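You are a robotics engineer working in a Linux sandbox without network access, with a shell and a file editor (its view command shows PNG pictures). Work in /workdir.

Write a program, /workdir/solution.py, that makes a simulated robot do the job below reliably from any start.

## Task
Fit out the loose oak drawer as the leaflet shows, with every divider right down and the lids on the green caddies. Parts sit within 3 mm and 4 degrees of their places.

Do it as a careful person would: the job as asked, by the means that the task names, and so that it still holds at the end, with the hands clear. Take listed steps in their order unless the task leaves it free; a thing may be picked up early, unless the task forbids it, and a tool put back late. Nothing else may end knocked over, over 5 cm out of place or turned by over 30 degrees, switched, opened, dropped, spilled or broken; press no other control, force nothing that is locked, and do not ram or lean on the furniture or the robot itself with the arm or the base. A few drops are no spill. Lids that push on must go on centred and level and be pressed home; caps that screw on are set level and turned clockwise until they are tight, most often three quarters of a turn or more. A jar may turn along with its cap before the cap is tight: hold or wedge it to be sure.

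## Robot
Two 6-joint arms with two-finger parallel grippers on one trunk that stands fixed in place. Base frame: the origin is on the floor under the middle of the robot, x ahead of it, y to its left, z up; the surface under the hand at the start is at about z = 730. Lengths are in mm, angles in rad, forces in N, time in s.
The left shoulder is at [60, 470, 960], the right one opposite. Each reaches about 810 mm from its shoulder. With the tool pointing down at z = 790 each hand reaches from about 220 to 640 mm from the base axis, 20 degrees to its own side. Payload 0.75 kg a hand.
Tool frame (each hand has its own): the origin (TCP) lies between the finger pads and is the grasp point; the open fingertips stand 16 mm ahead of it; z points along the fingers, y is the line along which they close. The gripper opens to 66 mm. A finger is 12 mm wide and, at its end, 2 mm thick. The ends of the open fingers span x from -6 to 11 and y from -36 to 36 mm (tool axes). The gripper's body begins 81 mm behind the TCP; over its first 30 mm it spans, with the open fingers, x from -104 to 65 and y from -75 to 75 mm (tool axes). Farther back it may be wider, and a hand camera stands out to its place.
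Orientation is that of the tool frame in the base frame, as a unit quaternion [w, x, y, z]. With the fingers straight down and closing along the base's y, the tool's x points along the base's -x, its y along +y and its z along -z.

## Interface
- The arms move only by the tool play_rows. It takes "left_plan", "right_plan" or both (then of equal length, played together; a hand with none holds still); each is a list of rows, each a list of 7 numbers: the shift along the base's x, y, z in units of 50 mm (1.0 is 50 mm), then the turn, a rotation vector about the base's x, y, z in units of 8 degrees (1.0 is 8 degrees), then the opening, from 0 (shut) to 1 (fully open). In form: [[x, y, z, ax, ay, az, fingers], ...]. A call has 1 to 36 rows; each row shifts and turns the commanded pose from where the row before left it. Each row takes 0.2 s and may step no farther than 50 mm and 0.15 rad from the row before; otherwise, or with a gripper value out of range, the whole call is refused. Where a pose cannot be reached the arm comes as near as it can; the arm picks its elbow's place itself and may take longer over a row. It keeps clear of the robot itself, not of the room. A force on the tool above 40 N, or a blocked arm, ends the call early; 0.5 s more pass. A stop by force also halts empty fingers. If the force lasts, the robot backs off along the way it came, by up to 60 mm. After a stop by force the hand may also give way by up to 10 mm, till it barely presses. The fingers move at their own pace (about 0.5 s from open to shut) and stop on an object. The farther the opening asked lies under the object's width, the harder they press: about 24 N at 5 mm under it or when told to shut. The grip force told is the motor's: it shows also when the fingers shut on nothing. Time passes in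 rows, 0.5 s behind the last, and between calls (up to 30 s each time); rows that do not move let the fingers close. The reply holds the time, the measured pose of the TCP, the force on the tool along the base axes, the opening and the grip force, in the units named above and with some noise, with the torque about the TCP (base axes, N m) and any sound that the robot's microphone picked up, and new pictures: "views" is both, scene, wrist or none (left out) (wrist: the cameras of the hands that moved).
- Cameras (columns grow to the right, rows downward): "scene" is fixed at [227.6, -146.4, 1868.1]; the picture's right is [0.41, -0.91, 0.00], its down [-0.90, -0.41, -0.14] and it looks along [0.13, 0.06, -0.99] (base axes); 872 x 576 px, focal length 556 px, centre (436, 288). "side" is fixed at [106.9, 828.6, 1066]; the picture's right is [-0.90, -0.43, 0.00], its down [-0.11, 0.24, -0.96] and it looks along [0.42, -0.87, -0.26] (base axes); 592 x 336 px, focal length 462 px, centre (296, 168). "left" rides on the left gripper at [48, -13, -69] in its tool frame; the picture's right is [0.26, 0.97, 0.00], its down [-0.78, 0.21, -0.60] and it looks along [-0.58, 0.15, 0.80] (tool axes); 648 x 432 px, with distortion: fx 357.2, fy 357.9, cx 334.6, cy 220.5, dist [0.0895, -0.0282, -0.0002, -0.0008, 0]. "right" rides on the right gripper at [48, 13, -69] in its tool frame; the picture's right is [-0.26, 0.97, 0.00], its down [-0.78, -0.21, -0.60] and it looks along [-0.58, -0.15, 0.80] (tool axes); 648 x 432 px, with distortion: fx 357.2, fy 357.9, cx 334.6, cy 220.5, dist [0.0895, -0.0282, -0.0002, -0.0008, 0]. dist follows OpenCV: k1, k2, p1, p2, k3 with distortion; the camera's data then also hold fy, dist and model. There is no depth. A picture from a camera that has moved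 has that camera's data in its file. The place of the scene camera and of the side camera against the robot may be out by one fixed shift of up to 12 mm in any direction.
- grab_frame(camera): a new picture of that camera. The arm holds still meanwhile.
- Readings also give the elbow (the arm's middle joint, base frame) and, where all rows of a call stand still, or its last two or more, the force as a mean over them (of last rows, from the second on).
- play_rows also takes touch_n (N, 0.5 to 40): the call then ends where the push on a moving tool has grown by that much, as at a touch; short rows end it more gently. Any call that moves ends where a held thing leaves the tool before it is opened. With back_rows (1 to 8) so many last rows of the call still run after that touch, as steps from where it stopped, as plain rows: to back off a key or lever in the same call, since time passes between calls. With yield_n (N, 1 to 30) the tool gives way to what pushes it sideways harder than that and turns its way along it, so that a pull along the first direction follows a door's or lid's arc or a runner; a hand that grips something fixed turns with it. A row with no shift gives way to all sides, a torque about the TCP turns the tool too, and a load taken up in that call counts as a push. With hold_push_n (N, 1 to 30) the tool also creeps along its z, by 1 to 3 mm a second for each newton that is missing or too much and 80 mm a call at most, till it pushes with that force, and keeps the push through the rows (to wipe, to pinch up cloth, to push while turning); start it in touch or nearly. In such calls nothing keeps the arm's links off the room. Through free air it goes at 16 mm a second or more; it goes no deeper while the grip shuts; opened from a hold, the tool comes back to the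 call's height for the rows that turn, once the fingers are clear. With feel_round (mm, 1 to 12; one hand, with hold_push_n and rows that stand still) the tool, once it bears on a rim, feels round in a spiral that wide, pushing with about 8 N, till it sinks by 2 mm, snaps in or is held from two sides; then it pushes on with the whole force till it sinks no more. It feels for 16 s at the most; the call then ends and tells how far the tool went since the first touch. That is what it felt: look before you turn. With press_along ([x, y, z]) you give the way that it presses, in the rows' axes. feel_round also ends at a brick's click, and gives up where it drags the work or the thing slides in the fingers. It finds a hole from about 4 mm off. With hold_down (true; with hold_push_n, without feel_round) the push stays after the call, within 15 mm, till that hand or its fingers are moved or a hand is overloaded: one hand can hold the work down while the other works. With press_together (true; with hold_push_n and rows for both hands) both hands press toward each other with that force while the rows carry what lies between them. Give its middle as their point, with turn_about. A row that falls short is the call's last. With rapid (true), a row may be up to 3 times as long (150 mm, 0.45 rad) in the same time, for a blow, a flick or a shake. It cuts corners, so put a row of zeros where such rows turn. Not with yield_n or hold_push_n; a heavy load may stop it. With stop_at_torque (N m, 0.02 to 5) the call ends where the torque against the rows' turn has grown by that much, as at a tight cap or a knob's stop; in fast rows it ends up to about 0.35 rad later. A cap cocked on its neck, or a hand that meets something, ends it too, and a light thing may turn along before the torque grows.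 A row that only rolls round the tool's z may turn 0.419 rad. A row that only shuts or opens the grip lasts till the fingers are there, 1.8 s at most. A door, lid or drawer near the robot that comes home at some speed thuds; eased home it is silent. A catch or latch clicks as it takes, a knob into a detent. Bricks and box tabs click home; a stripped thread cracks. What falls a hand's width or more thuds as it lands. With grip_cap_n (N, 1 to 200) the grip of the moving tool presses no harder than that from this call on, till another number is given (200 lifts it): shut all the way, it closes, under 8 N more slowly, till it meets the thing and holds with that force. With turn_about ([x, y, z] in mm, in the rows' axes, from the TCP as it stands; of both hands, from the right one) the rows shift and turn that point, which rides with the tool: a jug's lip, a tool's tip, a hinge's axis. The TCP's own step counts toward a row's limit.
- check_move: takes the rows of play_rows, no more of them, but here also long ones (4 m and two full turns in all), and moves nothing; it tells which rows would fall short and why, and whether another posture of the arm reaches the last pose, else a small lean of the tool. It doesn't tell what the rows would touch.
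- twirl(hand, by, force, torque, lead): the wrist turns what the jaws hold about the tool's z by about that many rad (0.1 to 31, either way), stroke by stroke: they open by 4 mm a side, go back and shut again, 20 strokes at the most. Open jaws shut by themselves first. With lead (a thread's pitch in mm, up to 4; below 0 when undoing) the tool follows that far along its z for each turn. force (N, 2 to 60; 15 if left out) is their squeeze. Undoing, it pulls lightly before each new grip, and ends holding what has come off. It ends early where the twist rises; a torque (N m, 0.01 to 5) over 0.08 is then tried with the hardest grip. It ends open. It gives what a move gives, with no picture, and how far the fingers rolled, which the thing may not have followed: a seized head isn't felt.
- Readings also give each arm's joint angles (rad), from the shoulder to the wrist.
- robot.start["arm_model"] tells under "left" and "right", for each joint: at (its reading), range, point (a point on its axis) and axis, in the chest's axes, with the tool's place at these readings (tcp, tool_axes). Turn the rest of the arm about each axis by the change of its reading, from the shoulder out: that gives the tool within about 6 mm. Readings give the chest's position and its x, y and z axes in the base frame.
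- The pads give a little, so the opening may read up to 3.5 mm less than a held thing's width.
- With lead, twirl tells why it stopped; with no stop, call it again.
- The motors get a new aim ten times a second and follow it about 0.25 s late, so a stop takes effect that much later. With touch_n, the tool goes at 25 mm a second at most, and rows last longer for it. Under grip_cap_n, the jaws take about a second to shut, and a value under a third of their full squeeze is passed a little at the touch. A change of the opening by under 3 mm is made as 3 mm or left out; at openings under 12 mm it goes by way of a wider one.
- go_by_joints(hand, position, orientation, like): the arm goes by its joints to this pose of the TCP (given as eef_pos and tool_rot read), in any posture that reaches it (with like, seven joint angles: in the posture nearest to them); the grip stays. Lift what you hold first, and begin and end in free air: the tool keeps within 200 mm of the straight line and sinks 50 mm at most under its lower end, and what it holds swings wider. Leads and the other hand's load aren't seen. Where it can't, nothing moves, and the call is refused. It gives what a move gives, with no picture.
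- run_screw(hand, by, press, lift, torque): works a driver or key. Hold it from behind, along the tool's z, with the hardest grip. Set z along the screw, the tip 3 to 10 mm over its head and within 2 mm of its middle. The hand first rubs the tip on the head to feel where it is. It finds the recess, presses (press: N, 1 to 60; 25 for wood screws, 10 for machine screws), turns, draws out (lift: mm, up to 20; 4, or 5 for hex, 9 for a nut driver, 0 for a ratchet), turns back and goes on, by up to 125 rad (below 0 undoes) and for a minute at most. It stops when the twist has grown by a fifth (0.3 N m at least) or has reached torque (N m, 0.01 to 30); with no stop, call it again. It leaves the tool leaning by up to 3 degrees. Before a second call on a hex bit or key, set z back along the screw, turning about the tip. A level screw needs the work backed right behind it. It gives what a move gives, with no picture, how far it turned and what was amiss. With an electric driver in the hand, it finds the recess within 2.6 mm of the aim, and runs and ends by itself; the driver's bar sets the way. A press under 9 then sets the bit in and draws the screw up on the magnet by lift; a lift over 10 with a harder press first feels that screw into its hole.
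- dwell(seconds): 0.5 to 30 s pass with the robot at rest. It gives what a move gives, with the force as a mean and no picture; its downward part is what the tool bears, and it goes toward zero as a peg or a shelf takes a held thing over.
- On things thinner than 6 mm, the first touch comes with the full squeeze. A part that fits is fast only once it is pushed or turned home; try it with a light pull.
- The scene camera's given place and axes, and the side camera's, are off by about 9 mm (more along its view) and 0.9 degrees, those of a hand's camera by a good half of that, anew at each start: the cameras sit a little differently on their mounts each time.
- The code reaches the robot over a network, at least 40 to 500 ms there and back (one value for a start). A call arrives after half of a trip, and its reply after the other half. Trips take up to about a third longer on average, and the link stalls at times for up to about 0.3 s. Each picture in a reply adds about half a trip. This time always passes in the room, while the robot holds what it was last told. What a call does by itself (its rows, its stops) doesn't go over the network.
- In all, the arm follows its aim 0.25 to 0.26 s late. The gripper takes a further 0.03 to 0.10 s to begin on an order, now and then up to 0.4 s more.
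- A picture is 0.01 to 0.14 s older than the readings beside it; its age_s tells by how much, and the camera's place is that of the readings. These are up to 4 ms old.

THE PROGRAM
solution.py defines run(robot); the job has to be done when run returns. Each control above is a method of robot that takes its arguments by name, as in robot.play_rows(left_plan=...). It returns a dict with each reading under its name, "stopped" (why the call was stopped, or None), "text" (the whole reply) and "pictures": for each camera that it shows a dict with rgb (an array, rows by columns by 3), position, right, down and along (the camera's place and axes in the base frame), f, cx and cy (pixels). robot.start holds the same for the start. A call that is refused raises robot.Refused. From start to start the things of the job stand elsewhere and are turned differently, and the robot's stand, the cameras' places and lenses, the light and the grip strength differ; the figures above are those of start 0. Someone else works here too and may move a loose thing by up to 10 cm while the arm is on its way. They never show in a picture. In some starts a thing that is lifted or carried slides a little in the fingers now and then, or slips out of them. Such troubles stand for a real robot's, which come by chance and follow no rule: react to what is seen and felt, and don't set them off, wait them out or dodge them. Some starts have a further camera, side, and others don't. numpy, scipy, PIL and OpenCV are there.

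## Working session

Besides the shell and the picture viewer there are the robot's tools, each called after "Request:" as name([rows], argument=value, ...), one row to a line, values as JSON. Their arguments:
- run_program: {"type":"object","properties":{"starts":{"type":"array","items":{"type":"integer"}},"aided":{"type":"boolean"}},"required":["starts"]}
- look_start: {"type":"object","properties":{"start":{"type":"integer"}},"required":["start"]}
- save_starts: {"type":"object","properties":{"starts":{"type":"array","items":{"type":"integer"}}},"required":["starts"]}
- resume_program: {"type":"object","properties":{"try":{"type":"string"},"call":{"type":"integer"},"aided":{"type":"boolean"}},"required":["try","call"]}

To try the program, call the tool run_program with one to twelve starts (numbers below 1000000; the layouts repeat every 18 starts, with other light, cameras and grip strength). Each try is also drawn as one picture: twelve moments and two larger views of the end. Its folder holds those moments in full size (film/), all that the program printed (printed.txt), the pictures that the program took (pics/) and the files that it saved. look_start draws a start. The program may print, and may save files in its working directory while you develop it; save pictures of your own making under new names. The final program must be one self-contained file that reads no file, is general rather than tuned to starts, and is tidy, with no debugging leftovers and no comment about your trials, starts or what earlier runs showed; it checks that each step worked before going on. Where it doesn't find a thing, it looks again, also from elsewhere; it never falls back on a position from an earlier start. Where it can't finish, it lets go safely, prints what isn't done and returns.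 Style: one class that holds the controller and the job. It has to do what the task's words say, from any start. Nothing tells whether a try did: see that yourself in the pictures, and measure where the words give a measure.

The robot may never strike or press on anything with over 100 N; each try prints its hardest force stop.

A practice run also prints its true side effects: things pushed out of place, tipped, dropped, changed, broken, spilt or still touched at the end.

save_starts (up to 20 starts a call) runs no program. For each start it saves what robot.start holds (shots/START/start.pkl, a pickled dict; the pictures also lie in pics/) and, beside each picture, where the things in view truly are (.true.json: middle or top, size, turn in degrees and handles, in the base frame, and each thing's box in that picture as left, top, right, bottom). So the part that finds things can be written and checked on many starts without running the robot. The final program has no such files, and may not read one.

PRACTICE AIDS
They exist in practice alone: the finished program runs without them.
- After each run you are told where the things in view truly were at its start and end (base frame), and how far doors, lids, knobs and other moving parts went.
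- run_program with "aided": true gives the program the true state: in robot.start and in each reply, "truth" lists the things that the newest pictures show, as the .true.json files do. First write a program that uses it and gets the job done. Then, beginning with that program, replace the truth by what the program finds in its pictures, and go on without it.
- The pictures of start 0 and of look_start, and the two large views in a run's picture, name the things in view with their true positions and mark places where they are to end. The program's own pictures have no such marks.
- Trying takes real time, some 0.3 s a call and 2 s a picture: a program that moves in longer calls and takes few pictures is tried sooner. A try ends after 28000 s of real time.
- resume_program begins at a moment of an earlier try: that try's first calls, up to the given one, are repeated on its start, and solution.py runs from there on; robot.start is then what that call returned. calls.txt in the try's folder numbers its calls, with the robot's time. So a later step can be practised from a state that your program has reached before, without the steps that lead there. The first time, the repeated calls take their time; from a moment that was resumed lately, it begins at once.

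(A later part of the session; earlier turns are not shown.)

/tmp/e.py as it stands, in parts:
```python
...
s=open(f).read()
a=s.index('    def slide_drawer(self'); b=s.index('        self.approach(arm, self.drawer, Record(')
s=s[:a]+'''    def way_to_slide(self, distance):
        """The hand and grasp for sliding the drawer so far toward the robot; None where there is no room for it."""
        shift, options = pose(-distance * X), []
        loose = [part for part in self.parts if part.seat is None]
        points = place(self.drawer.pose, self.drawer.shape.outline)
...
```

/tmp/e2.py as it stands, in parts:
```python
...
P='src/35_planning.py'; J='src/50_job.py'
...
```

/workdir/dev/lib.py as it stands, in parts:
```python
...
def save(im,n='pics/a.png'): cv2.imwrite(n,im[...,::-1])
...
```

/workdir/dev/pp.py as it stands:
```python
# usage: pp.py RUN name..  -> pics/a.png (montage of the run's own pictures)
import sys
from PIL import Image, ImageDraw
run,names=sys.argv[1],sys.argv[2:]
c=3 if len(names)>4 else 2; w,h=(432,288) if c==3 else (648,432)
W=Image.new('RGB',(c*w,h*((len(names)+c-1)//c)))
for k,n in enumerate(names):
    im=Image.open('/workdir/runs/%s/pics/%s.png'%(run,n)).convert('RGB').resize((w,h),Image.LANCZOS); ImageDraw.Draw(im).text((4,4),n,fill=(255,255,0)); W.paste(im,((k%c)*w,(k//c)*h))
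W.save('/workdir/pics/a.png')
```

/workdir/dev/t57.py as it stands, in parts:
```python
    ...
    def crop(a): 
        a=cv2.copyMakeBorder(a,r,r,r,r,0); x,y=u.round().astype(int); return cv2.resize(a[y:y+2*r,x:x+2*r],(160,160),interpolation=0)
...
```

View /workdir/pics/a.png

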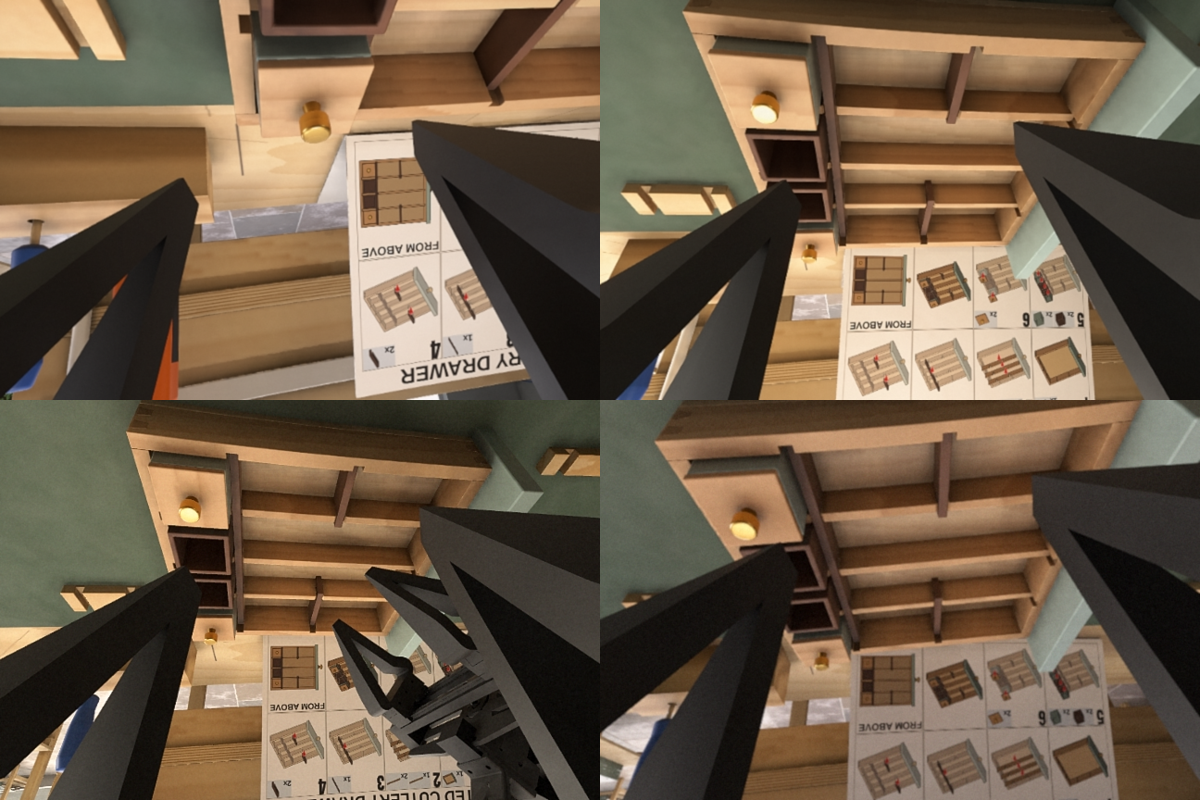

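Request:
run_program(starts=[87,88,99,92])

```text
start 87: the program ran to its end; ended at 1524 s after 544 calls; force stops 0; side effects: none; picture: runs/039_start87/film.png
truly, at the start (base frame, mm): lane divider middle [467.0, 275.0, 759.0], turned 0.0 degrees; one-slot divider middle [467.0, 165.0, 759.0], turned 0.0 degrees; lane divider middle [467.0, 220.0, 759.0], turned 0.0 degrees; long walnut divider middle [528.0, 372.0, 755.0], turned -153.0 degrees; short walnut divider middle [671.0, -300.0, 746.0], turned -89.0 degrees; short walnut divider middle [548.0, -375.0, 755.0], turned 77.0 degrees; painted caddy middle [342.0, -300.0, 768.0], turned -103.0 degrees; walnut caddy middle [300.0, -401.0, 768.0], turned -83.0 degrees; walnut caddy middle [431.0, -346.0, 768.0], turned -102.0 degrees; painted caddy middle [348.0, -489.0, 768.0], turned -101.0 degrees; caddy lid middle [437.0, -540.0, 754.0], turned -141.0 degrees; caddy lid middle [606.0, -439.0, 754.0], turned 168.0 degrees; loose oak drawer middle [470.0, -75.0, 789.0], turned -180.0 degrees; drawer kit board middle [475.0, -90.0, 741.0], turned -90.0 degrees; electric cross screwdriver middle [729.0, -317.0, 889.0], turned -90.0 degrees; way bar (green end pushed in: it drives in; red: o middle [724.0, -317.0, 838.0], slid to 5.0 (shut -5.0, open 5.0)
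truly, at the end (base frame, mm): lane divider middle [402.0, -99.0, 765.0], turned -91.0 degrees; one-slot divider middle [466.0, -99.0, 765.0], turned -91.0 degrees; lane divider middle [531.0, -100.0, 765.0], turned -91.0 degrees; long walnut divider middle [466.0, -173.0, 765.0], turned -1.0 degrees; short walnut divider middle [375.0, -68.0, 765.0], turned -1.0 degrees; short walnut divider middle [560.0, -71.0, 765.0], turned 179.0 degrees; painted caddy middle [367.0, -205.0, 778.0], turned -1.0 degrees; walnut caddy middle [433.0, -204.0, 778.0], turned -1.0 degrees; walnut caddy middle [496.0, -206.0, 778.0], turned -91.0 degrees; painted caddy middle [563.0, -208.0, 778.0], turned -92.0 degrees; caddy lid middle [564.0, -208.0, 815.0], turned 88.0 degrees; caddy lid middle [367.0, -205.0, 815.0], turned -91.0 degrees
truly, parts that move: way bar (green end pushed in: it drives in; red: o slides from -5 (shut) to 5 (open) mm: 5 at the start, 5 to 5 on the way, 5 at the end; electric cross screwdriver shaft turns from 0 (shut) to 360 (open) degrees: 0 at the start, 0 to 0 on the way, 0 at the end
Trouble: the left arm was stopped: stopped in row 7 (left hand): the held thing left the tool; the commanded pose is now the measured one.
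The drawer is fitted out.

start 88: the program ran to its end; ended at 1399 s after 537 calls; force stops 0; side effects: none; picture: runs/039_start88/film.png
truly, at the start (base frame, mm): lane divider middle [517.0, 275.0, 759.0], turned 0.0 degrees; one-slot divider middle [517.0, 165.0, 759.0], turned 0.0 degrees; lane divider middle [517.0, 220.0, 759.0], turned 0.0 degrees; long walnut divider middle [476.0, 351.0, 755.0], turned 171.0 degrees; short walnut divider middle [557.0, -290.0, 755.0], turned 124.0 degrees; short walnut divider middle [630.0, -375.0, 759.0], turned 0.0 degrees; painted caddy middle [346.0, -289.0, 768.0], turned 98.0 degrees; walnut caddy middle [673.0, -435.0, 768.0], turned 164.0 degrees; walnut caddy middle [373.0, -420.0, 768.0], turned -122.0 degrees; painted caddy middle [570.0, -521.0, 768.0], turned -89.0 degrees; caddy lid middle [410.0, -563.0, 752.0], turned -119.0 degrees; caddy lid middle [594.0, -434.0, 754.0], turned 104.0 degrees; loose oak drawer middle [520.0, -75.0, 789.0], turned 180.0 degrees; drawer kit board middle [525.0, -90.0, 741.0], turned -90.0 degrees
truly, at the end (base frame, mm): lane divider middle [461.0, -91.0, 765.0], turned -89.0 degrees; one-slot divider middle [526.0, -90.0, 765.0], turned -89.0 degrees; lane divider middle [590.0, -89.0, 765.0], turned -89.0 degrees; long walnut divider middle [527.0, -164.0, 765.0], turned -179.0 degrees; short walnut divider middle [618.0, -58.0, 765.0], turned -179.0 degrees; short walnut divider middle [432.0, -62.0, 765.0], turned 1.0 degrees; painted caddy middle [430.0, -198.0, 778.0], turned -179.0 degrees; walnut caddy middle [496.0, -198.0, 778.0], turned -179.0 degrees; walnut caddy middle [559.0, -196.0, 778.0], turned -179.0 degrees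; painted caddy middle [625.0, -195.0, 778.0], turned 1.0 degrees; caddy lid middle [430.0, -198.0, 815.0], turned -89.0 degrees; caddy lid middle [625.0, -195.0, 815.0], turned -179.0 degrees
truly, parts that move: way bar (green end pushed in: it drives in; red: o slides from -5 (shut) to 5 (open) mm: 5 at the start, 5 to 5 on the way, 5 at the end; electric cross screwdriver shaft turns from 0 (shut) to 360 (open) degrees: 0 at the start, 0 to 0 on the way, 0 at the end
Trouble: the lid is not where it was.
The drawer is fitted out.

start 99: the program ran to its end; ended at 1308 s after 538 calls; force stops 0; side effects: none; picture: runs/039_start99/film.png
truly, at the start (base frame, mm): lane divider middle [567.0, 325.0, 759.0], turned 0.0 degrees; one-slot divider middle [567.0, 215.0, 759.0], turned 0.0 degrees; lane divider middle [567.0, 270.0, 759.0], turned 0.0 degrees; long walnut divider middle [567.0, 380.0, 759.0], turned 0.0 degrees; short walnut divider middle [706.0, -234.0, 755.0], turned -6.0 degrees; short walnut divider middle [736.0, -334.0, 755.0], turned 70.0 degrees; painted caddy middle [514.0, -238.0, 768.0], turned -85.0 degrees; walnut caddy middle [394.0, -351.0, 768.0], turned 169.0 degrees; walnut caddy middle [422.0, -459.0, 768.0], turned 67.0 degrees; painted caddy middle [481.0, -335.0, 768.0], turned 177.0 degrees; caddy lid middle [553.0, -511.0, 752.0], turned 116.0 degrees; caddy lid middle [638.0, -404.0, 754.0], turned 20.0 degrees; loose oak drawer middle [570.0, -25.0, 789.0], turned -180.0 degrees; drawer kit board middle [575.0, -40.0, 741.0], turned -90.0 degrees
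truly, at the end (base frame, mm): lane divider middle [510.0, -40.0, 765.0], turned -88.0 degrees; one-slot divider middle [575.0, -39.0, 765.0], turned -88.0 degrees; lane divider middle [640.0, -37.0, 765.0], turned -89.0 degrees; long walnut divider middle [577.0, -112.0, 765.0], turned -178.0 degrees; short walnut divider middle [667.0, -6.0, 765.0], turned -179.0 degrees; short walnut divider middle [481.0, -12.0, 765.0], turned 2.0 degrees; painted caddy middle [674.0, -144.0, 778.0], turned -89.0 degrees; walnut caddy middle [609.0, -143.0, 778.0], turned 2.0 degrees; walnut caddy middle [546.0, -145.0, 778.0], turned 2.0 degrees; painted caddy middle [479.0, -149.0, 778.0], turned -88.0 degrees; caddy lid middle [675.0, -145.0, 815.0], turned 91.0 degrees; caddy lid middle [479.0, -150.0, 815.0], turned 2.0 degrees
truly, parts that move: way bar (green end pushed in: it drives in; red: o slides from -5 (shut) to 5 (open) mm: 5 at the start, 5 to 5 on the way, 5 at the end; electric cross screwdriver shaft turns from 0 (shut) to 360 (open) degrees: 0 at the start, 0 to 0 on the way, 0 at the end
The drawer is fitted out.

start 92: the program ran to its end; ended at 1285 s after 436 calls; force stops 1, the hardest at 52 N; side effects: none; picture: runs/039_start92/film.png
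truly, at the start (base frame, mm): lane divider middle [417.0, 425.0, 759.0], turned 0.0 degrees; one-slot divider middle [417.0, 315.0, 759.0], turned 0.0 degrees; lane divider middle [417.0, 370.0, 759.0], turned 0.0 degrees; long walnut divider middle [417.0, 480.0, 759.0], turned 0.0 degrees; short walnut divider middle [582.0, -159.0, 755.0], turned 60.0 degrees; short walnut divider middle [474.0, -254.0, 755.0], turned -40.0 degrees; painted caddy middle [291.0, -231.0, 768.0], turned -71.0 degrees; walnut caddy middle [305.0, -327.0, 768.0], turned -19.0 degrees; walnut caddy middle [372.0, -214.0, 768.0], turned -159.0 degrees; painted caddy middle [527.0, -419.0, 765.0], turned -123.0 degrees; caddy lid middle [398.0, -366.0, 754.0], turned 137.0 degrees; caddy lid middle [495.0, -325.0, 754.0], turned -82.0 degrees; loose oak drawer middle [420.0, 75.0, 789.0], turned 180.0 degrees; drawer kit board middle [425.0, 60.0, 741.0], turned -90.0 degrees; electric cross screwdriver middle [679.0, -167.0, 889.0], turned -90.0 degrees; way bar (green end pushed in: it drives in; red: o middle [674.0, -167.0, 838.0], slid to 5.0 (shut -5.0, open 5.0)
truly, at the end (base frame, mm): lane divider middle [355.0, 52.0, 765.0], turned -90.0 degrees; one-slot divider middle [420.0, 52.0, 765.0], turned -90.0 degrees; lane divider middle [484.0, 52.0, 765.0], turned -90.0 degrees; long walnut divider middle [420.0, -22.0, 765.0], turned 180.0 degrees; short walnut divider middle [512.0, 82.0, 765.0], turned -180.0 degrees; short walnut divider middle [327.0, 82.0, 765.0], turned 0.0 degrees; painted caddy middle [321.0, -56.0, 778.0], turned -90.0 degrees; walnut caddy middle [388.0, -55.0, 778.0], turned -1.0 degrees; walnut caddy middle [451.0, -56.0, 778.0], turned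 180.0 degrees; painted caddy middle [517.0, -56.0, 778.0], turned 90.0 degrees; caddy lid middle [517.0, -56.0, 815.0], turned -90.0 degrees; caddy lid middle [321.0, -56.0, 815.0], turned 179.0 degrees
truly, parts that move: way bar (green end pushed in: it drives in; red: o slides from -5 (shut) to 5 (open) mm: 5 at the start, 5 to 5 on the way, 5 at the end; electric cross screwdriver shaft turns from 0 (shut) to 360 (open) degrees: 0 at the start, 0 to 0 on the way, 0 at the end
Trouble: the right arm was stopped: stopped in row 2 (right hand): the force on the tool passed its limit at 52 N (the readings are from after the stop); the commanded pose is now the measured one.
The drawer is fitted out.
```

```bash
cd /workdir; n=$(grep -n -i "limit\|stopped" runs/039_start92/calls.txt | head -1 | cut -d: -f1); echo $n; head -3 runs/039_start92/calls.txt | cut -c1-200; [ -n "$n" ] && sed -n "$((n-14)),$((n+8))p" runs/039_start92/calls.txt | cut -c1-260; ls runs/039_start92/pics | grep png | tr '\n' ' ' | cut -c1-3000
```

```text
1 4.1 s play_rows
2 10.4 s play_rows
3 10.9 s grab_frame
000_left.png 000_right.png 000_scene.png 000_side.png 004_scene.png 007_left.png 010_left.png 013_left.png 016_left.png 019_left.png 022_left.png 025_left.png 030_right.png 033_right.png 035_right.png 038_right.png 041_right.png 043_right.png 049_right.png 052_left.png 066_left.png 066_right.png 068_left.png 068_right.png 074_left.png 074_right.png 077_left.png 077_right.png 079_left.png 079_right.png 081_left.png 081_right.png 087_left.png 087_right.png 090_left.png 102_left.png 102_right.png 104_left.png 104_right.png 110_left.png 110_right.png 112_left.png 112_right.png 115_left.png 115_right.png 117_left.png 117_right.png 122_left.png 122_right.png 125_left.png 139_left.png 139_right.png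 142_left.png 142_right.png 147_left.png 147_right.png 150_left.png 150_right.png 152_left.png 152_right.png 154_left.png 154_right.png 159_left.png 159_right.png 162_left.png 175_left.png 175_right.png 178_left.png 178_right.png 184_left.png 184_right.png 186_left.png 186_right.png 189_left.png 189_right.png 191_left.png 191_right.png 196_left.png 196_right.png 198_right.png 212_left.png 212_right.png 229_left.png 229_right.png 231_left.png 231_right.png 236_left.png 236_right.png 239_left.png 239_right.png 241_left.png 241_right.png 243_left.png 243_right.png 248_left.png 248_right.png 250_right.png 263_left.png 263_right.png 266_left.png 266_right.png 272_left.png 272_right.png 274_left.png 274_right.png 276_left.png 276_right.png 278_left.png 278_right.png 284_left.png 284_right.png 286_right.png 298_left.png 298_right.png 300_left.png 300_right.png 305_left.png 305_right.png 307_left.png 307_right.png 309_left.png 309_right.png 311_left.png 311_right.png 317_left.png 317_right.png 320_right.png 326_scene.png 328_right.png 330_right.png 343_left.png 343_right.png 346_left.png 346_right.png 351_left.png 351_right.png 353_left.png 353_right.png 355_left.png 355_right.png 357_left.png 357_right.png 363_left.png 363_right.png 365_right.png 376_left.png 376_right.png 379_left.png 379_right.png 384_left.png 384_right.png 386_left.png 386_right.png 388_left.png 388_right.png 390_left.png 390_right.png 395_left.png 395_right.png 398_right.png 410_left.png 410_right.png 413_left.png 413_right.png 418_left.png 418_right.png 420_left.png 420_right.png 422_left.png 422_right.png 425_left.png 425_right.png 430_left.png 430_right.png 432_right.png 443_left.png 443_right.png 445_left.png 445_right.png 451_left.png 451_right.png 456_left.png 456_right.png 459_right.png 470_left.png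 470_right.png 473_left.png 473_right.png 477_left.png 477_right.png 482_left.png 482_right.png 485_right.png 
```

```bash
cd /workdir && sed -n 315,334p runs/039_start92/calls.txt | tr '\n' ';'; ls runs/039_start92/film; python3 dev/pp.py 039_start92 317_right 320_right 326_scene 328_right; cat runs/039_start92/pics/320_right.json | head -c 600
```

```text
315 949.0 s play_rows;316 950.5 s play_rows;317 952.8 s play_rows;318 953.8 s play_rows;319 961.0 s play_rows;320 962.1 s play_rows;321 964.3 s play_rows;322 965.3 s play_rows;323 966.6 s play_rows;324 967.9 s play_rows;325 968.9 s play_rows;326 970.4 s play_rows;327 972.8 s play_rows;328 979.7 s play_rows;329 983.9 s play_rows;330 990.4 s play_rows;331 991.5 s play_rows;332 993.7 s play_rows;333 994.9 s play_rows;334 996.0 s play_rows;00_0s.png
01_55s.png
02_85s.png
03_128s.png
04_237s.png
05_307s.png
06_432s.png
07_541s.png
08_746s.png
09_1006s.png
10_1117s.png
11_1285s.png
{"position": [313.6, -271.1, 932.3], "right": [-0.9976, -0.065, -0.0238], "down": [-0.0643, 0.7437, 0.6655], "along": [-0.0255, 0.6654, -0.7461], "f": 357.2, "cx": 334.6, "cy": 220.5, "fy": 357.9, "dist": [0.0895, -0.0282, -0.0002, -0.0008, 0], "model": "radial", "age_s": 0.037}
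```

View /workdir/pics/a.png

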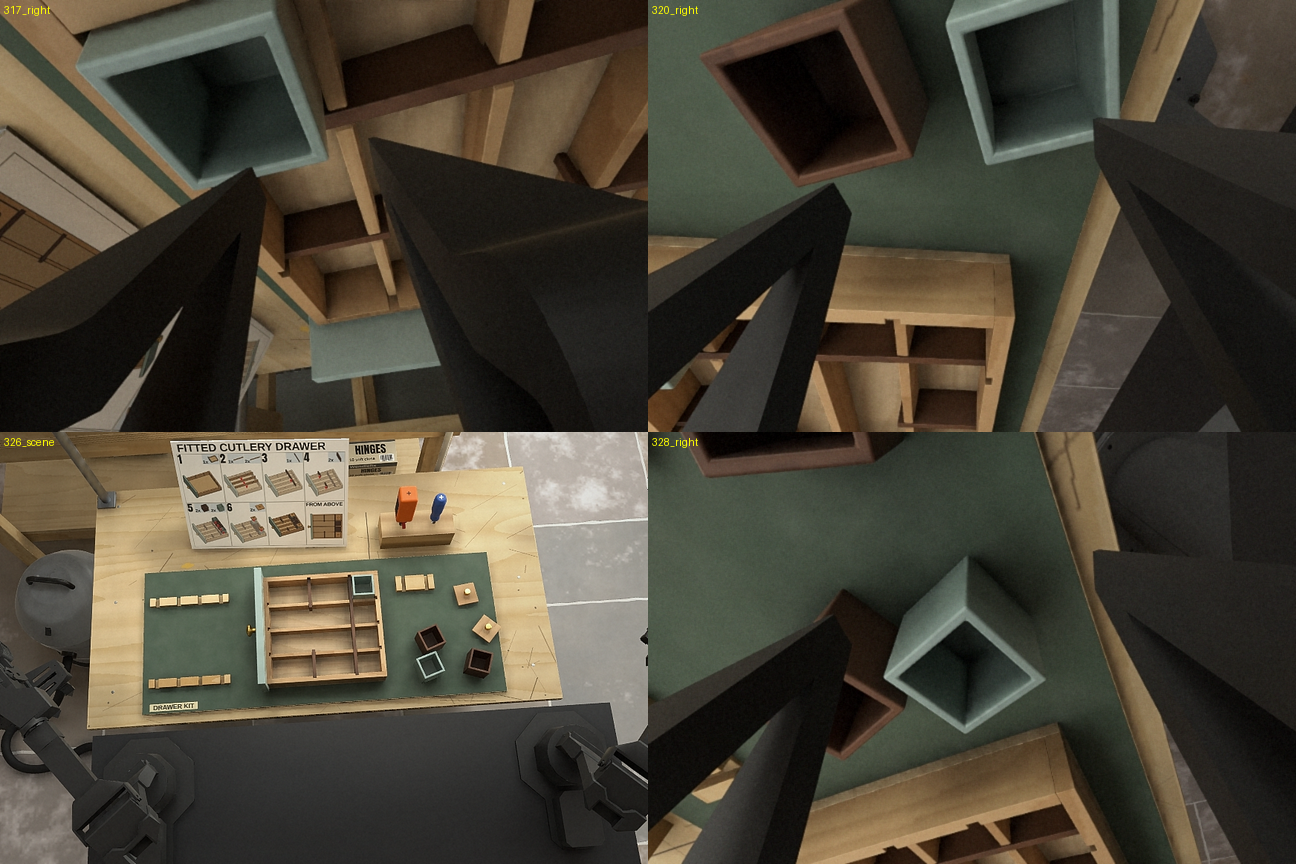

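```bash
cd /workdir && grep -n grab runs/039_start92/calls.txt; n=$(grep -n grab runs/039_start92/calls.txt | tail -1 | cut -d: -f1); sed -n "$((n-10)),$((n+1))p" runs/039_start92/calls.txt | tr '\n' ';'; python3 -c "
from PIL import Image
W=Image.new('RGB',(1200,520))
for k,n in enumerate(('004_scene','326_scene')):
    W.paste(Image.open('runs/039_start92/pics/%s.png'%n).convert('RGB').crop((480,160,720,368)).resize((600,520),Image.LANCZOS),(k*600,0))
W.save('pics/a.png')"; cat runs/039_start92/pics/328_right.json | head -c 300
```

```text
3:3 10.9 s grab_frame
283:283 859.4 s grab_frame
273 830.4 s play_rows;274 831.4 s play_rows;275 841.9 s play_rows;276 845.4 s play_rows;277 846.4 s play_rows;278 848.9 s play_rows;279 850.2 s play_rows;280 851.4 s play_rows;281 852.7 s play_rows;282 859.0 s play_rows;283 859.4 s grab_frame;284 869.3 s play_rows;{"position": [249.1, -298.1, 928.0], "right": [-0.9024, 0.4298, 0.0289], "down": [0.3491, 0.6903, 0.6338], "along": [0.2525, 0.582, -0.773], "f": 357.2, "cx": 334.6, "cy": 220.5, "fy": 357.9, "dist": [0.0895, -0.0282, -0.0002, -0.0008, 0], "model": "radial", "age_s": 0.037}
```

View /workdir/pics/a.png

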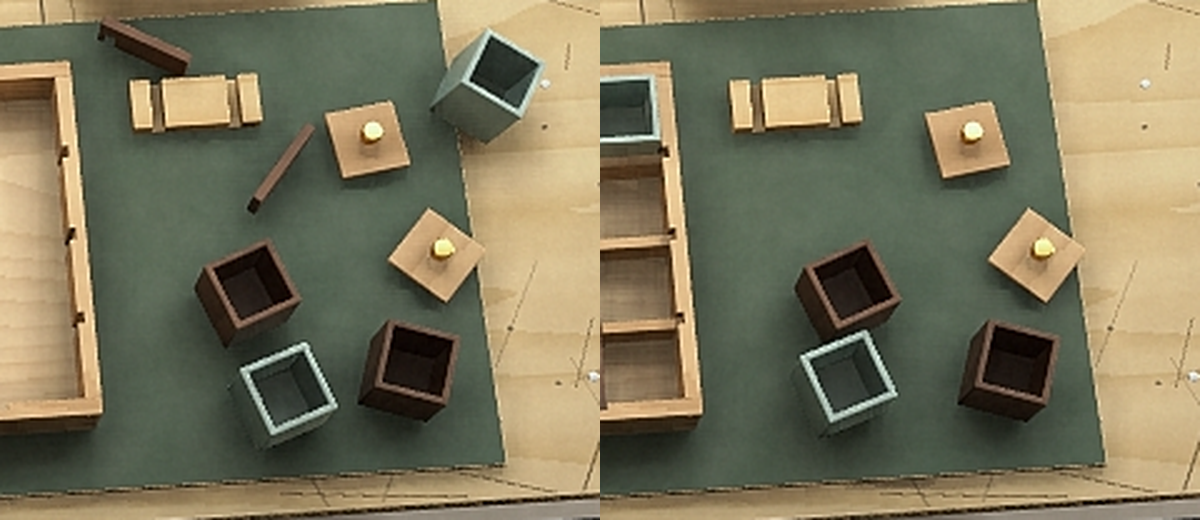

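Request:
run_program(starts=[83,84,86,89])

```text
start 83: the program ran to its end; ended at 1425 s after 537 calls; force stops 0; side effects: none; picture: runs/040_start83/film.png
truly, at the start (base frame, mm): lane divider middle [467.0, 275.0, 759.0], turned 0.0 degrees; one-slot divider middle [467.0, 165.0, 759.0], turned 0.0 degrees; lane divider middle [467.0, 220.0, 759.0], turned 0.0 degrees; long walnut divider middle [467.0, 330.0, 759.0], turned 0.0 degrees; short walnut divider middle [580.0, -315.0, 759.0], turned 0.0 degrees; short walnut divider middle [625.0, -468.0, 755.0], turned 55.0 degrees; painted caddy middle [373.0, -326.0, 768.0], turned 172.0 degrees; walnut caddy middle [302.0, -459.0, 768.0], turned -103.0 degrees; walnut caddy middle [527.0, -373.0, 768.0], turned 175.0 degrees; painted caddy middle [455.0, -407.0, 768.0], turned -93.0 degrees; caddy lid middle [412.0, -549.0, 754.0], turned -87.0 degrees; caddy lid middle [533.0, -501.0, 754.0], turned -49.0 degrees; loose oak drawer middle [470.0, -75.0, 789.0], turned 180.0 degrees; drawer kit board middle [475.0, -90.0, 741.0], turned -90.0 degrees; electric cross screwdriver middle [729.0, -317.0, 889.0], turned -90.0 degrees; way bar (green end pushed in: it drives in; red: o middle [724.0, -317.0, 838.0], slid to 5.0 (shut -5.0, open 5.0)
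truly, at the end (base frame, mm): lane divider middle [411.0, -94.0, 765.0], turned -90.0 degrees; one-slot divider middle [476.0, -94.0, 765.0], turned -90.0 degrees; lane divider middle [541.0, -94.0, 765.0], turned -90.0 degrees; long walnut divider middle [476.0, -168.0, 765.0], turned 180.0 degrees; short walnut divider middle [569.0, -65.0, 765.0], turned 180.0 degrees; short walnut divider middle [384.0, -64.0, 765.0], turned 0.0 degrees; painted caddy middle [573.0, -202.0, 778.0], turned 89.0 degrees; walnut caddy middle [442.0, -202.0, 778.0], turned 0.0 degrees; walnut caddy middle [508.0, -201.0, 778.0], turned -1.0 degrees; painted caddy middle [377.0, -201.0, 778.0], turned -90.0 degrees; caddy lid middle [377.0, -201.0, 815.0], turned 0.0 degrees; caddy lid middle [573.0, -203.0, 815.0], turned 179.0 degrees
truly, parts that move: way bar (green end pushed in: it drives in; red: o slides from -5 (shut) to 5 (open) mm: 5 at the start, 5 to 5 on the way, 5 at the end; electric cross screwdriver shaft turns from 0 (shut) to 360 (open) degrees: 0 at the start, 0 to 0 on the way, 0 at the end
The drawer is fitted out.

start 84: the program ran to its end; ended at 1380 s after 471 calls; force stops 0; side effects: none; picture: runs/040_start84/film.png
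truly, at the start (base frame, mm): lane divider middle [468.0, 275.0, 759.0], turned 0.0 degrees; one-slot divider middle [468.0, 165.0, 759.0], turned 0.0 degrees; lane divider middle [468.0, 220.0, 759.0], turned 0.0 degrees; long walnut divider middle [550.0, 365.0, 755.0], turned 32.0 degrees; short walnut divider middle [505.0, -296.0, 755.0], turned -144.0 degrees; short walnut divider middle [537.0, -382.0, 755.0], turned 76.0 degrees; painted caddy middle [355.0, -315.0, 768.0], turned -86.0 degrees; walnut caddy middle [501.0, -548.0, 768.0], turned -2.0 degrees; walnut caddy middle [624.0, -521.0, 768.0], turned -9.0 degrees; painted caddy middle [420.0, -413.0, 768.0], turned 169.0 degrees; caddy lid middle [395.0, -513.0, 754.0], turned -145.0 degrees; caddy lid middle [545.0, -475.0, 754.0], turned -82.0 degrees; loose oak drawer middle [470.0, -75.0, 789.0], turned 180.0 degrees; drawer kit board middle [475.0, -90.0, 741.0], turned -90.0 degrees; electric cross screwdriver middle [729.0, -317.0, 889.0], turned -90.0 degrees; way bar (green end pushed in: it drives in; red: o middle [724.0, -317.0, 838.0], slid to 5.0 (shut -5.0, open 5.0)
truly, at the end (base frame, mm): lane divider middle [405.0, -98.0, 765.0], turned -90.0 degrees; one-slot divider middle [471.0, -98.0, 765.0], turned -90.0 degrees; lane divider middle [535.0, -97.0, 765.0], turned -90.0 degrees; long walnut divider middle [470.0, -171.0, 765.0], turned -180.0 degrees; short walnut divider middle [377.0, -67.0, 765.0], turned 0.0 degrees; short walnut divider middle [563.0, -68.0, 765.0], turned 180.0 degrees; painted caddy middle [567.0, -205.0, 778.0], turned -90.0 degrees; walnut caddy middle [502.0, -204.0, 778.0], turned 90.0 degrees; walnut caddy middle [439.0, -205.0, 778.0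], turned 0.0 degrees; painted caddy middle [373.0, -203.0, 778.0], turned -180.0 degrees; caddy lid middle [374.0, -204.0, 815.0], turned 0.0 degrees; caddy lid middle [567.0, -205.0, 815.0], turned -180.0 degrees
truly, parts that move: way bar (green end pushed in: it drives in; red: o slides from -5 (shut) to 5 (open) mm: 5 at the start, 5 to 5 on the way, 5 at the end; electric cross screwdriver shaft turns from 0 (shut) to 360 (open) degrees: 0 at the start, 0 to 0 on the way, 0 at the end
The drawer is fitted out.

start 86: the program ran to its end; ended at 1672 s after 608 calls; force stops 0; side effects: none; picture: runs/040_start86/film.png
truly, at the start (base frame, mm): lane divider middle [468.0, 375.0, 759.0], turned 0.0 degrees; one-slot divider middle [468.0, 265.0, 759.0], turned 0.0 degrees; lane divider middle [468.0, 320.0, 759.0], turned 0.0 degrees; long walnut divider middle [468.0, 430.0, 759.0], turned 0.0 degrees; short walnut divider middle [635.0, -220.0, 755.0], turned -104.0 degrees; short walnut divider middle [580.0, -275.0, 759.0], turned 0.0 degrees; painted caddy middle [495.0, -372.0, 768.0], turned -163.0 degrees; walnut caddy middle [299.0, -396.0, 768.0], turned -110.0 degrees; walnut caddy middle [486.0, -211.0, 768.0], turned 2.0 degrees; painted caddy middle [646.0, -343.0, 768.0], turned 88.0 degrees; caddy lid middle [387.0, -380.0, 754.0], turned -8.0 degrees; caddy lid middle [571.0, -356.0, 754.0], turned -88.0 degrees; loose oak drawer middle [470.0, 25.0, 789.0], turned 180.0 degrees; drawer kit board middle [475.0, 10.0, 741.0], turned -90.0 degrees; electric cross screwdriver middle [729.0, -217.0, 889.0], turned -90.0 degrees
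truly, at the end (base frame, mm): lane divider middle [404.0, 3.0, 765.0], turned -90.0 degrees; one-slot divider middle [469.0, 2.0, 765.0], turned -90.0 degrees; lane divider middle [535.0, 2.0, 765.0], turned -90.0 degrees; long walnut divider middle [469.0, -71.0, 765.0], turned 0.0 degrees; short walnut divider middle [377.0, 33.0, 765.0], turned 0.0 degrees; short walnut divider middle [562.0, 31.0, 765.0], turned 180.0 degrees; painted caddy middle [568.0, -106.0, 778.0], turned 0.0 degrees; walnut caddy middle [435.0, -106.0, 778.0], turned 0.0 degrees; walnut caddy middle [501.0, -105.0, 778.0], turned 90.0 degrees; painted caddy middle [372.0, -104.0, 778.0], turned 180.0 degrees; caddy lid middle [567.0, -107.0, 815.0], turned -90.0 degrees; caddy lid middle [371.0, -105.0, 815.0], turned 180.0 degrees
truly, parts that move: way bar (green end pushed in: it drives in; red: o slides from -5 (shut) to 5 (open) mm: 5 at the start, 5 to 5 on the way, 5 at the end; electric cross screwdriver shaft turns from 0 (shut) to 360 (open) degrees: 0 at the start, 0 to 0 on the way, 0 at the end
Trouble: the one-slot divider has turned too far in the left hand.
Trouble: the short divider has turned too far in the left hand.
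The drawer is fitted out.

start 89: the program ran to its end; ended at 1599 s after 616 calls; force stops 0; side effects: none; picture: runs/040_start89/film.png
truly, at the start (base frame, mm): lane divider middle [417.0, 375.0, 759.0], turned 0.0 degrees; one-slot divider middle [417.0, 265.0, 759.0], turned 0.0 degrees; lane divider middle [417.0, 320.0, 759.0], turned 0.0 degrees; long walnut divider middle [388.0, 469.0, 755.0], turned 159.0 degrees; short walnut divider middle [575.0, -189.0, 755.0], turned 175.0 degrees; short walnut divider middle [610.0, -320.0, 755.0], turned 114.0 degrees; painted caddy middle [322.0, -210.0, 768.0], turned -11.0 degrees; walnut caddy middle [404.0, -327.0, 768.0], turned -88.0 degrees; walnut caddy middle [479.0, -259.0, 768.0], turned 100.0 degrees; painted caddy middle [474.0, -347.0, 768.0], turned -92.0 degrees; caddy lid middle [318.0, -404.0, 754.0], turned -103.0 degrees; caddy lid middle [548.0, -362.0, 754.0], turned -85.0 degrees; loose oak drawer middle [420.0, 26.0, 789.0], turned -180.0 degrees; drawer kit board middle [425.0, 10.0, 741.0], turned -90.0 degrees; electric cross screwdriver middle [679.0, -217.0, 889.0], turned -90.0 degrees; way bar (green end pushed in: it drives in; red: o middle [674.0, -217.0, 838.0], slid to 5.0 (shut -5.0, open 5.0)
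truly, at the end (base frame, mm): lane divider middle [485.0, 3.0, 765.0], turned -90.0 degrees; one-slot divider middle [421.0, 2.0, 765.0], turned -90.0 degrees; lane divider middle [355.0, 2.0, 765.0], turned -90.0 degrees; long walnut divider middle [420.0, -71.0, 765.0], turned -180.0 degrees; short walnut divider middle [328.0, 32.0, 765.0], turned 1.0 degrees; short walnut divider middle [512.0, 32.0, 765.0], turned 179.0 degrees; painted caddy middle [323.0, -103.0, 778.0], turned 90.0 degrees; walnut caddy middle [387.0, -103.0, 778.0], turned 91.0 degrees; walnut caddy middle [452.0, -106.0, 778.0], turned 90.0 degrees; painted caddy middle [517.0, -102.0, 778.0], turned 90.0 degrees; caddy lid middle [323.0, -103.0, 815.0], turned 90.0 degrees; caddy lid middle [517.0, -102.0, 815.0], turned -180.0 degrees
truly, parts that move: way bar (green end pushed in: it drives in; red: o slides from -5 (shut) to 5 (open) mm: 5 at the start, 5 to 5 on the way, 5 at the end; electric cross screwdriver shaft turns from 0 (shut) to 360 (open) degrees: 0 at the start, 0 to 0 on the way, 0 at the end
Trouble: the lane divider has turned too far in the left hand.
Trouble: the right arm was stopped: stopped in row 6 (right hand): the held thing left the tool; the commanded pose is now the measured one.
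Trouble: the walnut caddy is not where it was.
Trouble: the walnut caddy is not where it was.
The drawer is fitted out.
```

```bash
cd /workdir; cat > dev/t72.py <<'EOF'
import numpy as np
# order: lane, one-slot, lane, long, short, short, green, walnut, walnut, green, lid, lid  (x, y, yaw)
R={94:"461 -38 -89;526 -38 -89;591 -37 -89;527 -111 1;433 -9 1;618 -7 -179;430 -145 91;496 -146 1;560 -142 -179;625 -143 92;625 -143 -89;430 -146 1",
85:"416 -96 -89;481 -95 -89;546 -93 -89;483 -168 -179;388 -67 1;572 -62 -178;581 -198 92;450 -203 -178;515 -202 -179;386 -204 -89;386 -205 -89;581 -199 -88",
82:"458 -40 -92;524 -43 -93;588 -46 -92;520 -116 -2;432 -9 -2;617 -17 177;615 -154 89;550 -151 -2;488 -148 88;421 -144 -92;421 -144 178;615 -155 179",
91:"468 1 -83;532 9 -83;597 17 -83;541 -64 7;437 28 7;621 49 -173;641 -86 7;511 -99 -83;576 -94 -174;448 -108 -83;641 -86 -83;448 -109 97",
87:"402 -99 -91;466 -99 -91;531 -100 -91;466 -173 -1;375 -68 -1;560 -71 179;367 -205 -1;433 -204 -1;496 -206 -91;563 -208 -92;564 -208 88;367 -205 -91",
88:"461 -91 -89;526 -90 -89;590 -89 -89;527 -164 -179;618 -58 -179;432 -62 1;430 -198 -179;496 -198 -179;559 -196 -179;625 -195 1;430 -198 -89;625 -195 -179",
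99:"510 -40 -88;575 -39 -88;640 -37 -89;577 -112 -178;667 -6 -179;481 -12 2;674 -144 -89;609 -143 2;546 -145 2;479 -149 -88;675 -145 91;479 -150 2",
92:"355 52 -90;420 52 -90;484 52 -90;420 -22 180;512 82 -180;327 82 0;321 -56 -90;388 -55 -1;451 -56 180;517 -56 90;517 -56 -90;321 -56 179",
83:"411 -94 -90;476 -94 -90;541 -94 -90;476 -168 180;569 -65 180;384 -64 0;573 -202 89;442 -202 0;508 -201 -1;377 -201 -90;377 -201 0;573 -203 179",
84:"405 -98 -90;471 -98 -90;535 -97 -90;470 -171 -180;377 -67 0;563 -68 180;567 -205 -90;502 -204 90;439 -205 0;373 -203 -180;374 -204 0;567 -205 -180",
86:"404 3 -90;469 2 -90;535 2 -90;469 -71 0;377 33 0;562 31 180;568 -106 0;435 -106 0;501 -105 90;372 -104 180;567 -107 -90;371 -105 180",
89:"485 3 -90;421 2 -90;355 2 -90;420 -71 -180;328 32 1;512 32 179;323 -103 90;387 -103 91;452 -106 90;517 -102 90;323 -103 90;517 -102 -180"}
N=np.array([(65,0),(0,0),(65,0),(0,-74),(92.5,30),(92.5,30),(97.5,-106.5),(32.5,-106.5),(32.5,-106.5),(97.5,-106.5),(97.5,-106.5),(97.5,-106.5)],float)
for s,t in R.items():
    A=np.array([r.split() for r in t.split(';')],float); P=A[:,0]+1j*A[:,1]
    Q=N[:,0]*np.sign(A[:,0]-A[1,0])+1j*N[:,1]
    p,q=P[:6]-P[:6].mean(),Q[:6]-Q[:6].mean(); r=(p*q.conj()).sum(); r/=abs(r)
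    e=abs((P-P[:6].mean())/r+Q[:6].mean()-Q); a=(A[:,2]-np.degrees(np.angle(r))+45)%90-45
    print(s,'dividers %.1f caddies %.1f lids %.1f mm, worst turn %.1f deg'%(e[:6].max(),e[6:10].max(),e[10:].max(),abs(a).max()))
EOF
python3 dev/t72.py; cmp solution.py final_c.py && cmp solution.py runs/040_start89/solution.py && echo same; wc -l solution.py; grep -n "open(\|truth\|pickle\|imwrite\|start [0-9]\|layout\|trial" solution.py; grep -c "^class " solution.py; grep -n "^class \|print(" solution.py; python3 - <<'EOF'
import ast,re
s=open('/workdir/solution.py').read(); t=ast.parse(s)
names=[n.name for n in ast.walk(t) if isinstance(n,(ast.FunctionDef,ast.ClassDef))]+[x.id for n in t.body if isinstance(n,ast.Assign) for g in n.targets for x in ast.walk(g) if isinstance(x,ast.Name)]
print('unused:',[n for n in names if len(re.findall(r'\b%s\b'%n,s))<2], 'longest line',max(map(len,s.split('\n'))))
EOF
head -20 solution.py; python3 -c "
from PIL import Image
im=Image.open('runs/040_start89/film.png'); print(im.size); im.thumbnail((1300,1300)); im.convert('RGB').save('pics/a.png')"
```

```text
94 dividers 0.7 caddies 2.0 lids 0.9 mm, worst turn 1.4 deg
85 dividers 0.6 caddies 2.3 lids 1.5 mm, worst turn 0.5 deg
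82 dividers 0.8 caddies 1.9 lids 1.8 mm, worst turn 1.5 deg
91 dividers 0.6 caddies 2.2 lids 0.9 mm, worst turn 0.7 deg
87 dividers 0.8 caddies 1.8 lids 1.5 mm, worst turn 1.2 deg
88 dividers 0.7 caddies 1.2 lids 0.5 mm, worst turn 0.1 deg
99 dividers 0.9 caddies 2.3 lids 2.8 mm, worst turn 0.7 deg
92 dividers 0.7 caddies 2.0 lids 1.9 mm, worst turn 1.1 deg
83 dividers 0.5 caddies 1.9 lids 2.0 mm, worst turn 0.8 deg
84 dividers 1.0 caddies 1.8 lids 1.4 mm, worst turn 0.1 deg
86 dividers 0.7 caddies 2.3 lids 2.3 mm, worst turn 0.5 deg
89 dividers 0.9 caddies 2.2 lids 2.2 mm, worst turn 1.1 deg
same
2087 solution.py
2
1236:class Trouble(Exception):
1240:class DrawerFitter:
2061:            print(f"Trouble: {trouble}.")
2083:        print("The drawer is fitted out." if done else f"Not done: {', '.join(left) or 'the last check'}.")
unused: ['run', '__init__'] longest line 120
import heapq
import itertools
from collections import Counter
from functools import partial
from types import SimpleNamespace as Record

import cv2
import numpy as np
from scipy.linalg import block_diag
from scipy.spatial.transform import Rotation

# ---------------------------------------------------------------- poses (4 x 4 matrices, mm)

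X, Y, Z = np.eye(3)


def pose(position=(0, 0, 0), axes=np.eye(3)):
    matrix = np.eye(4)
    matrix[:3, :3], matrix[:3, 3] = axes, position
    return matrix
(1280, 1000)
```

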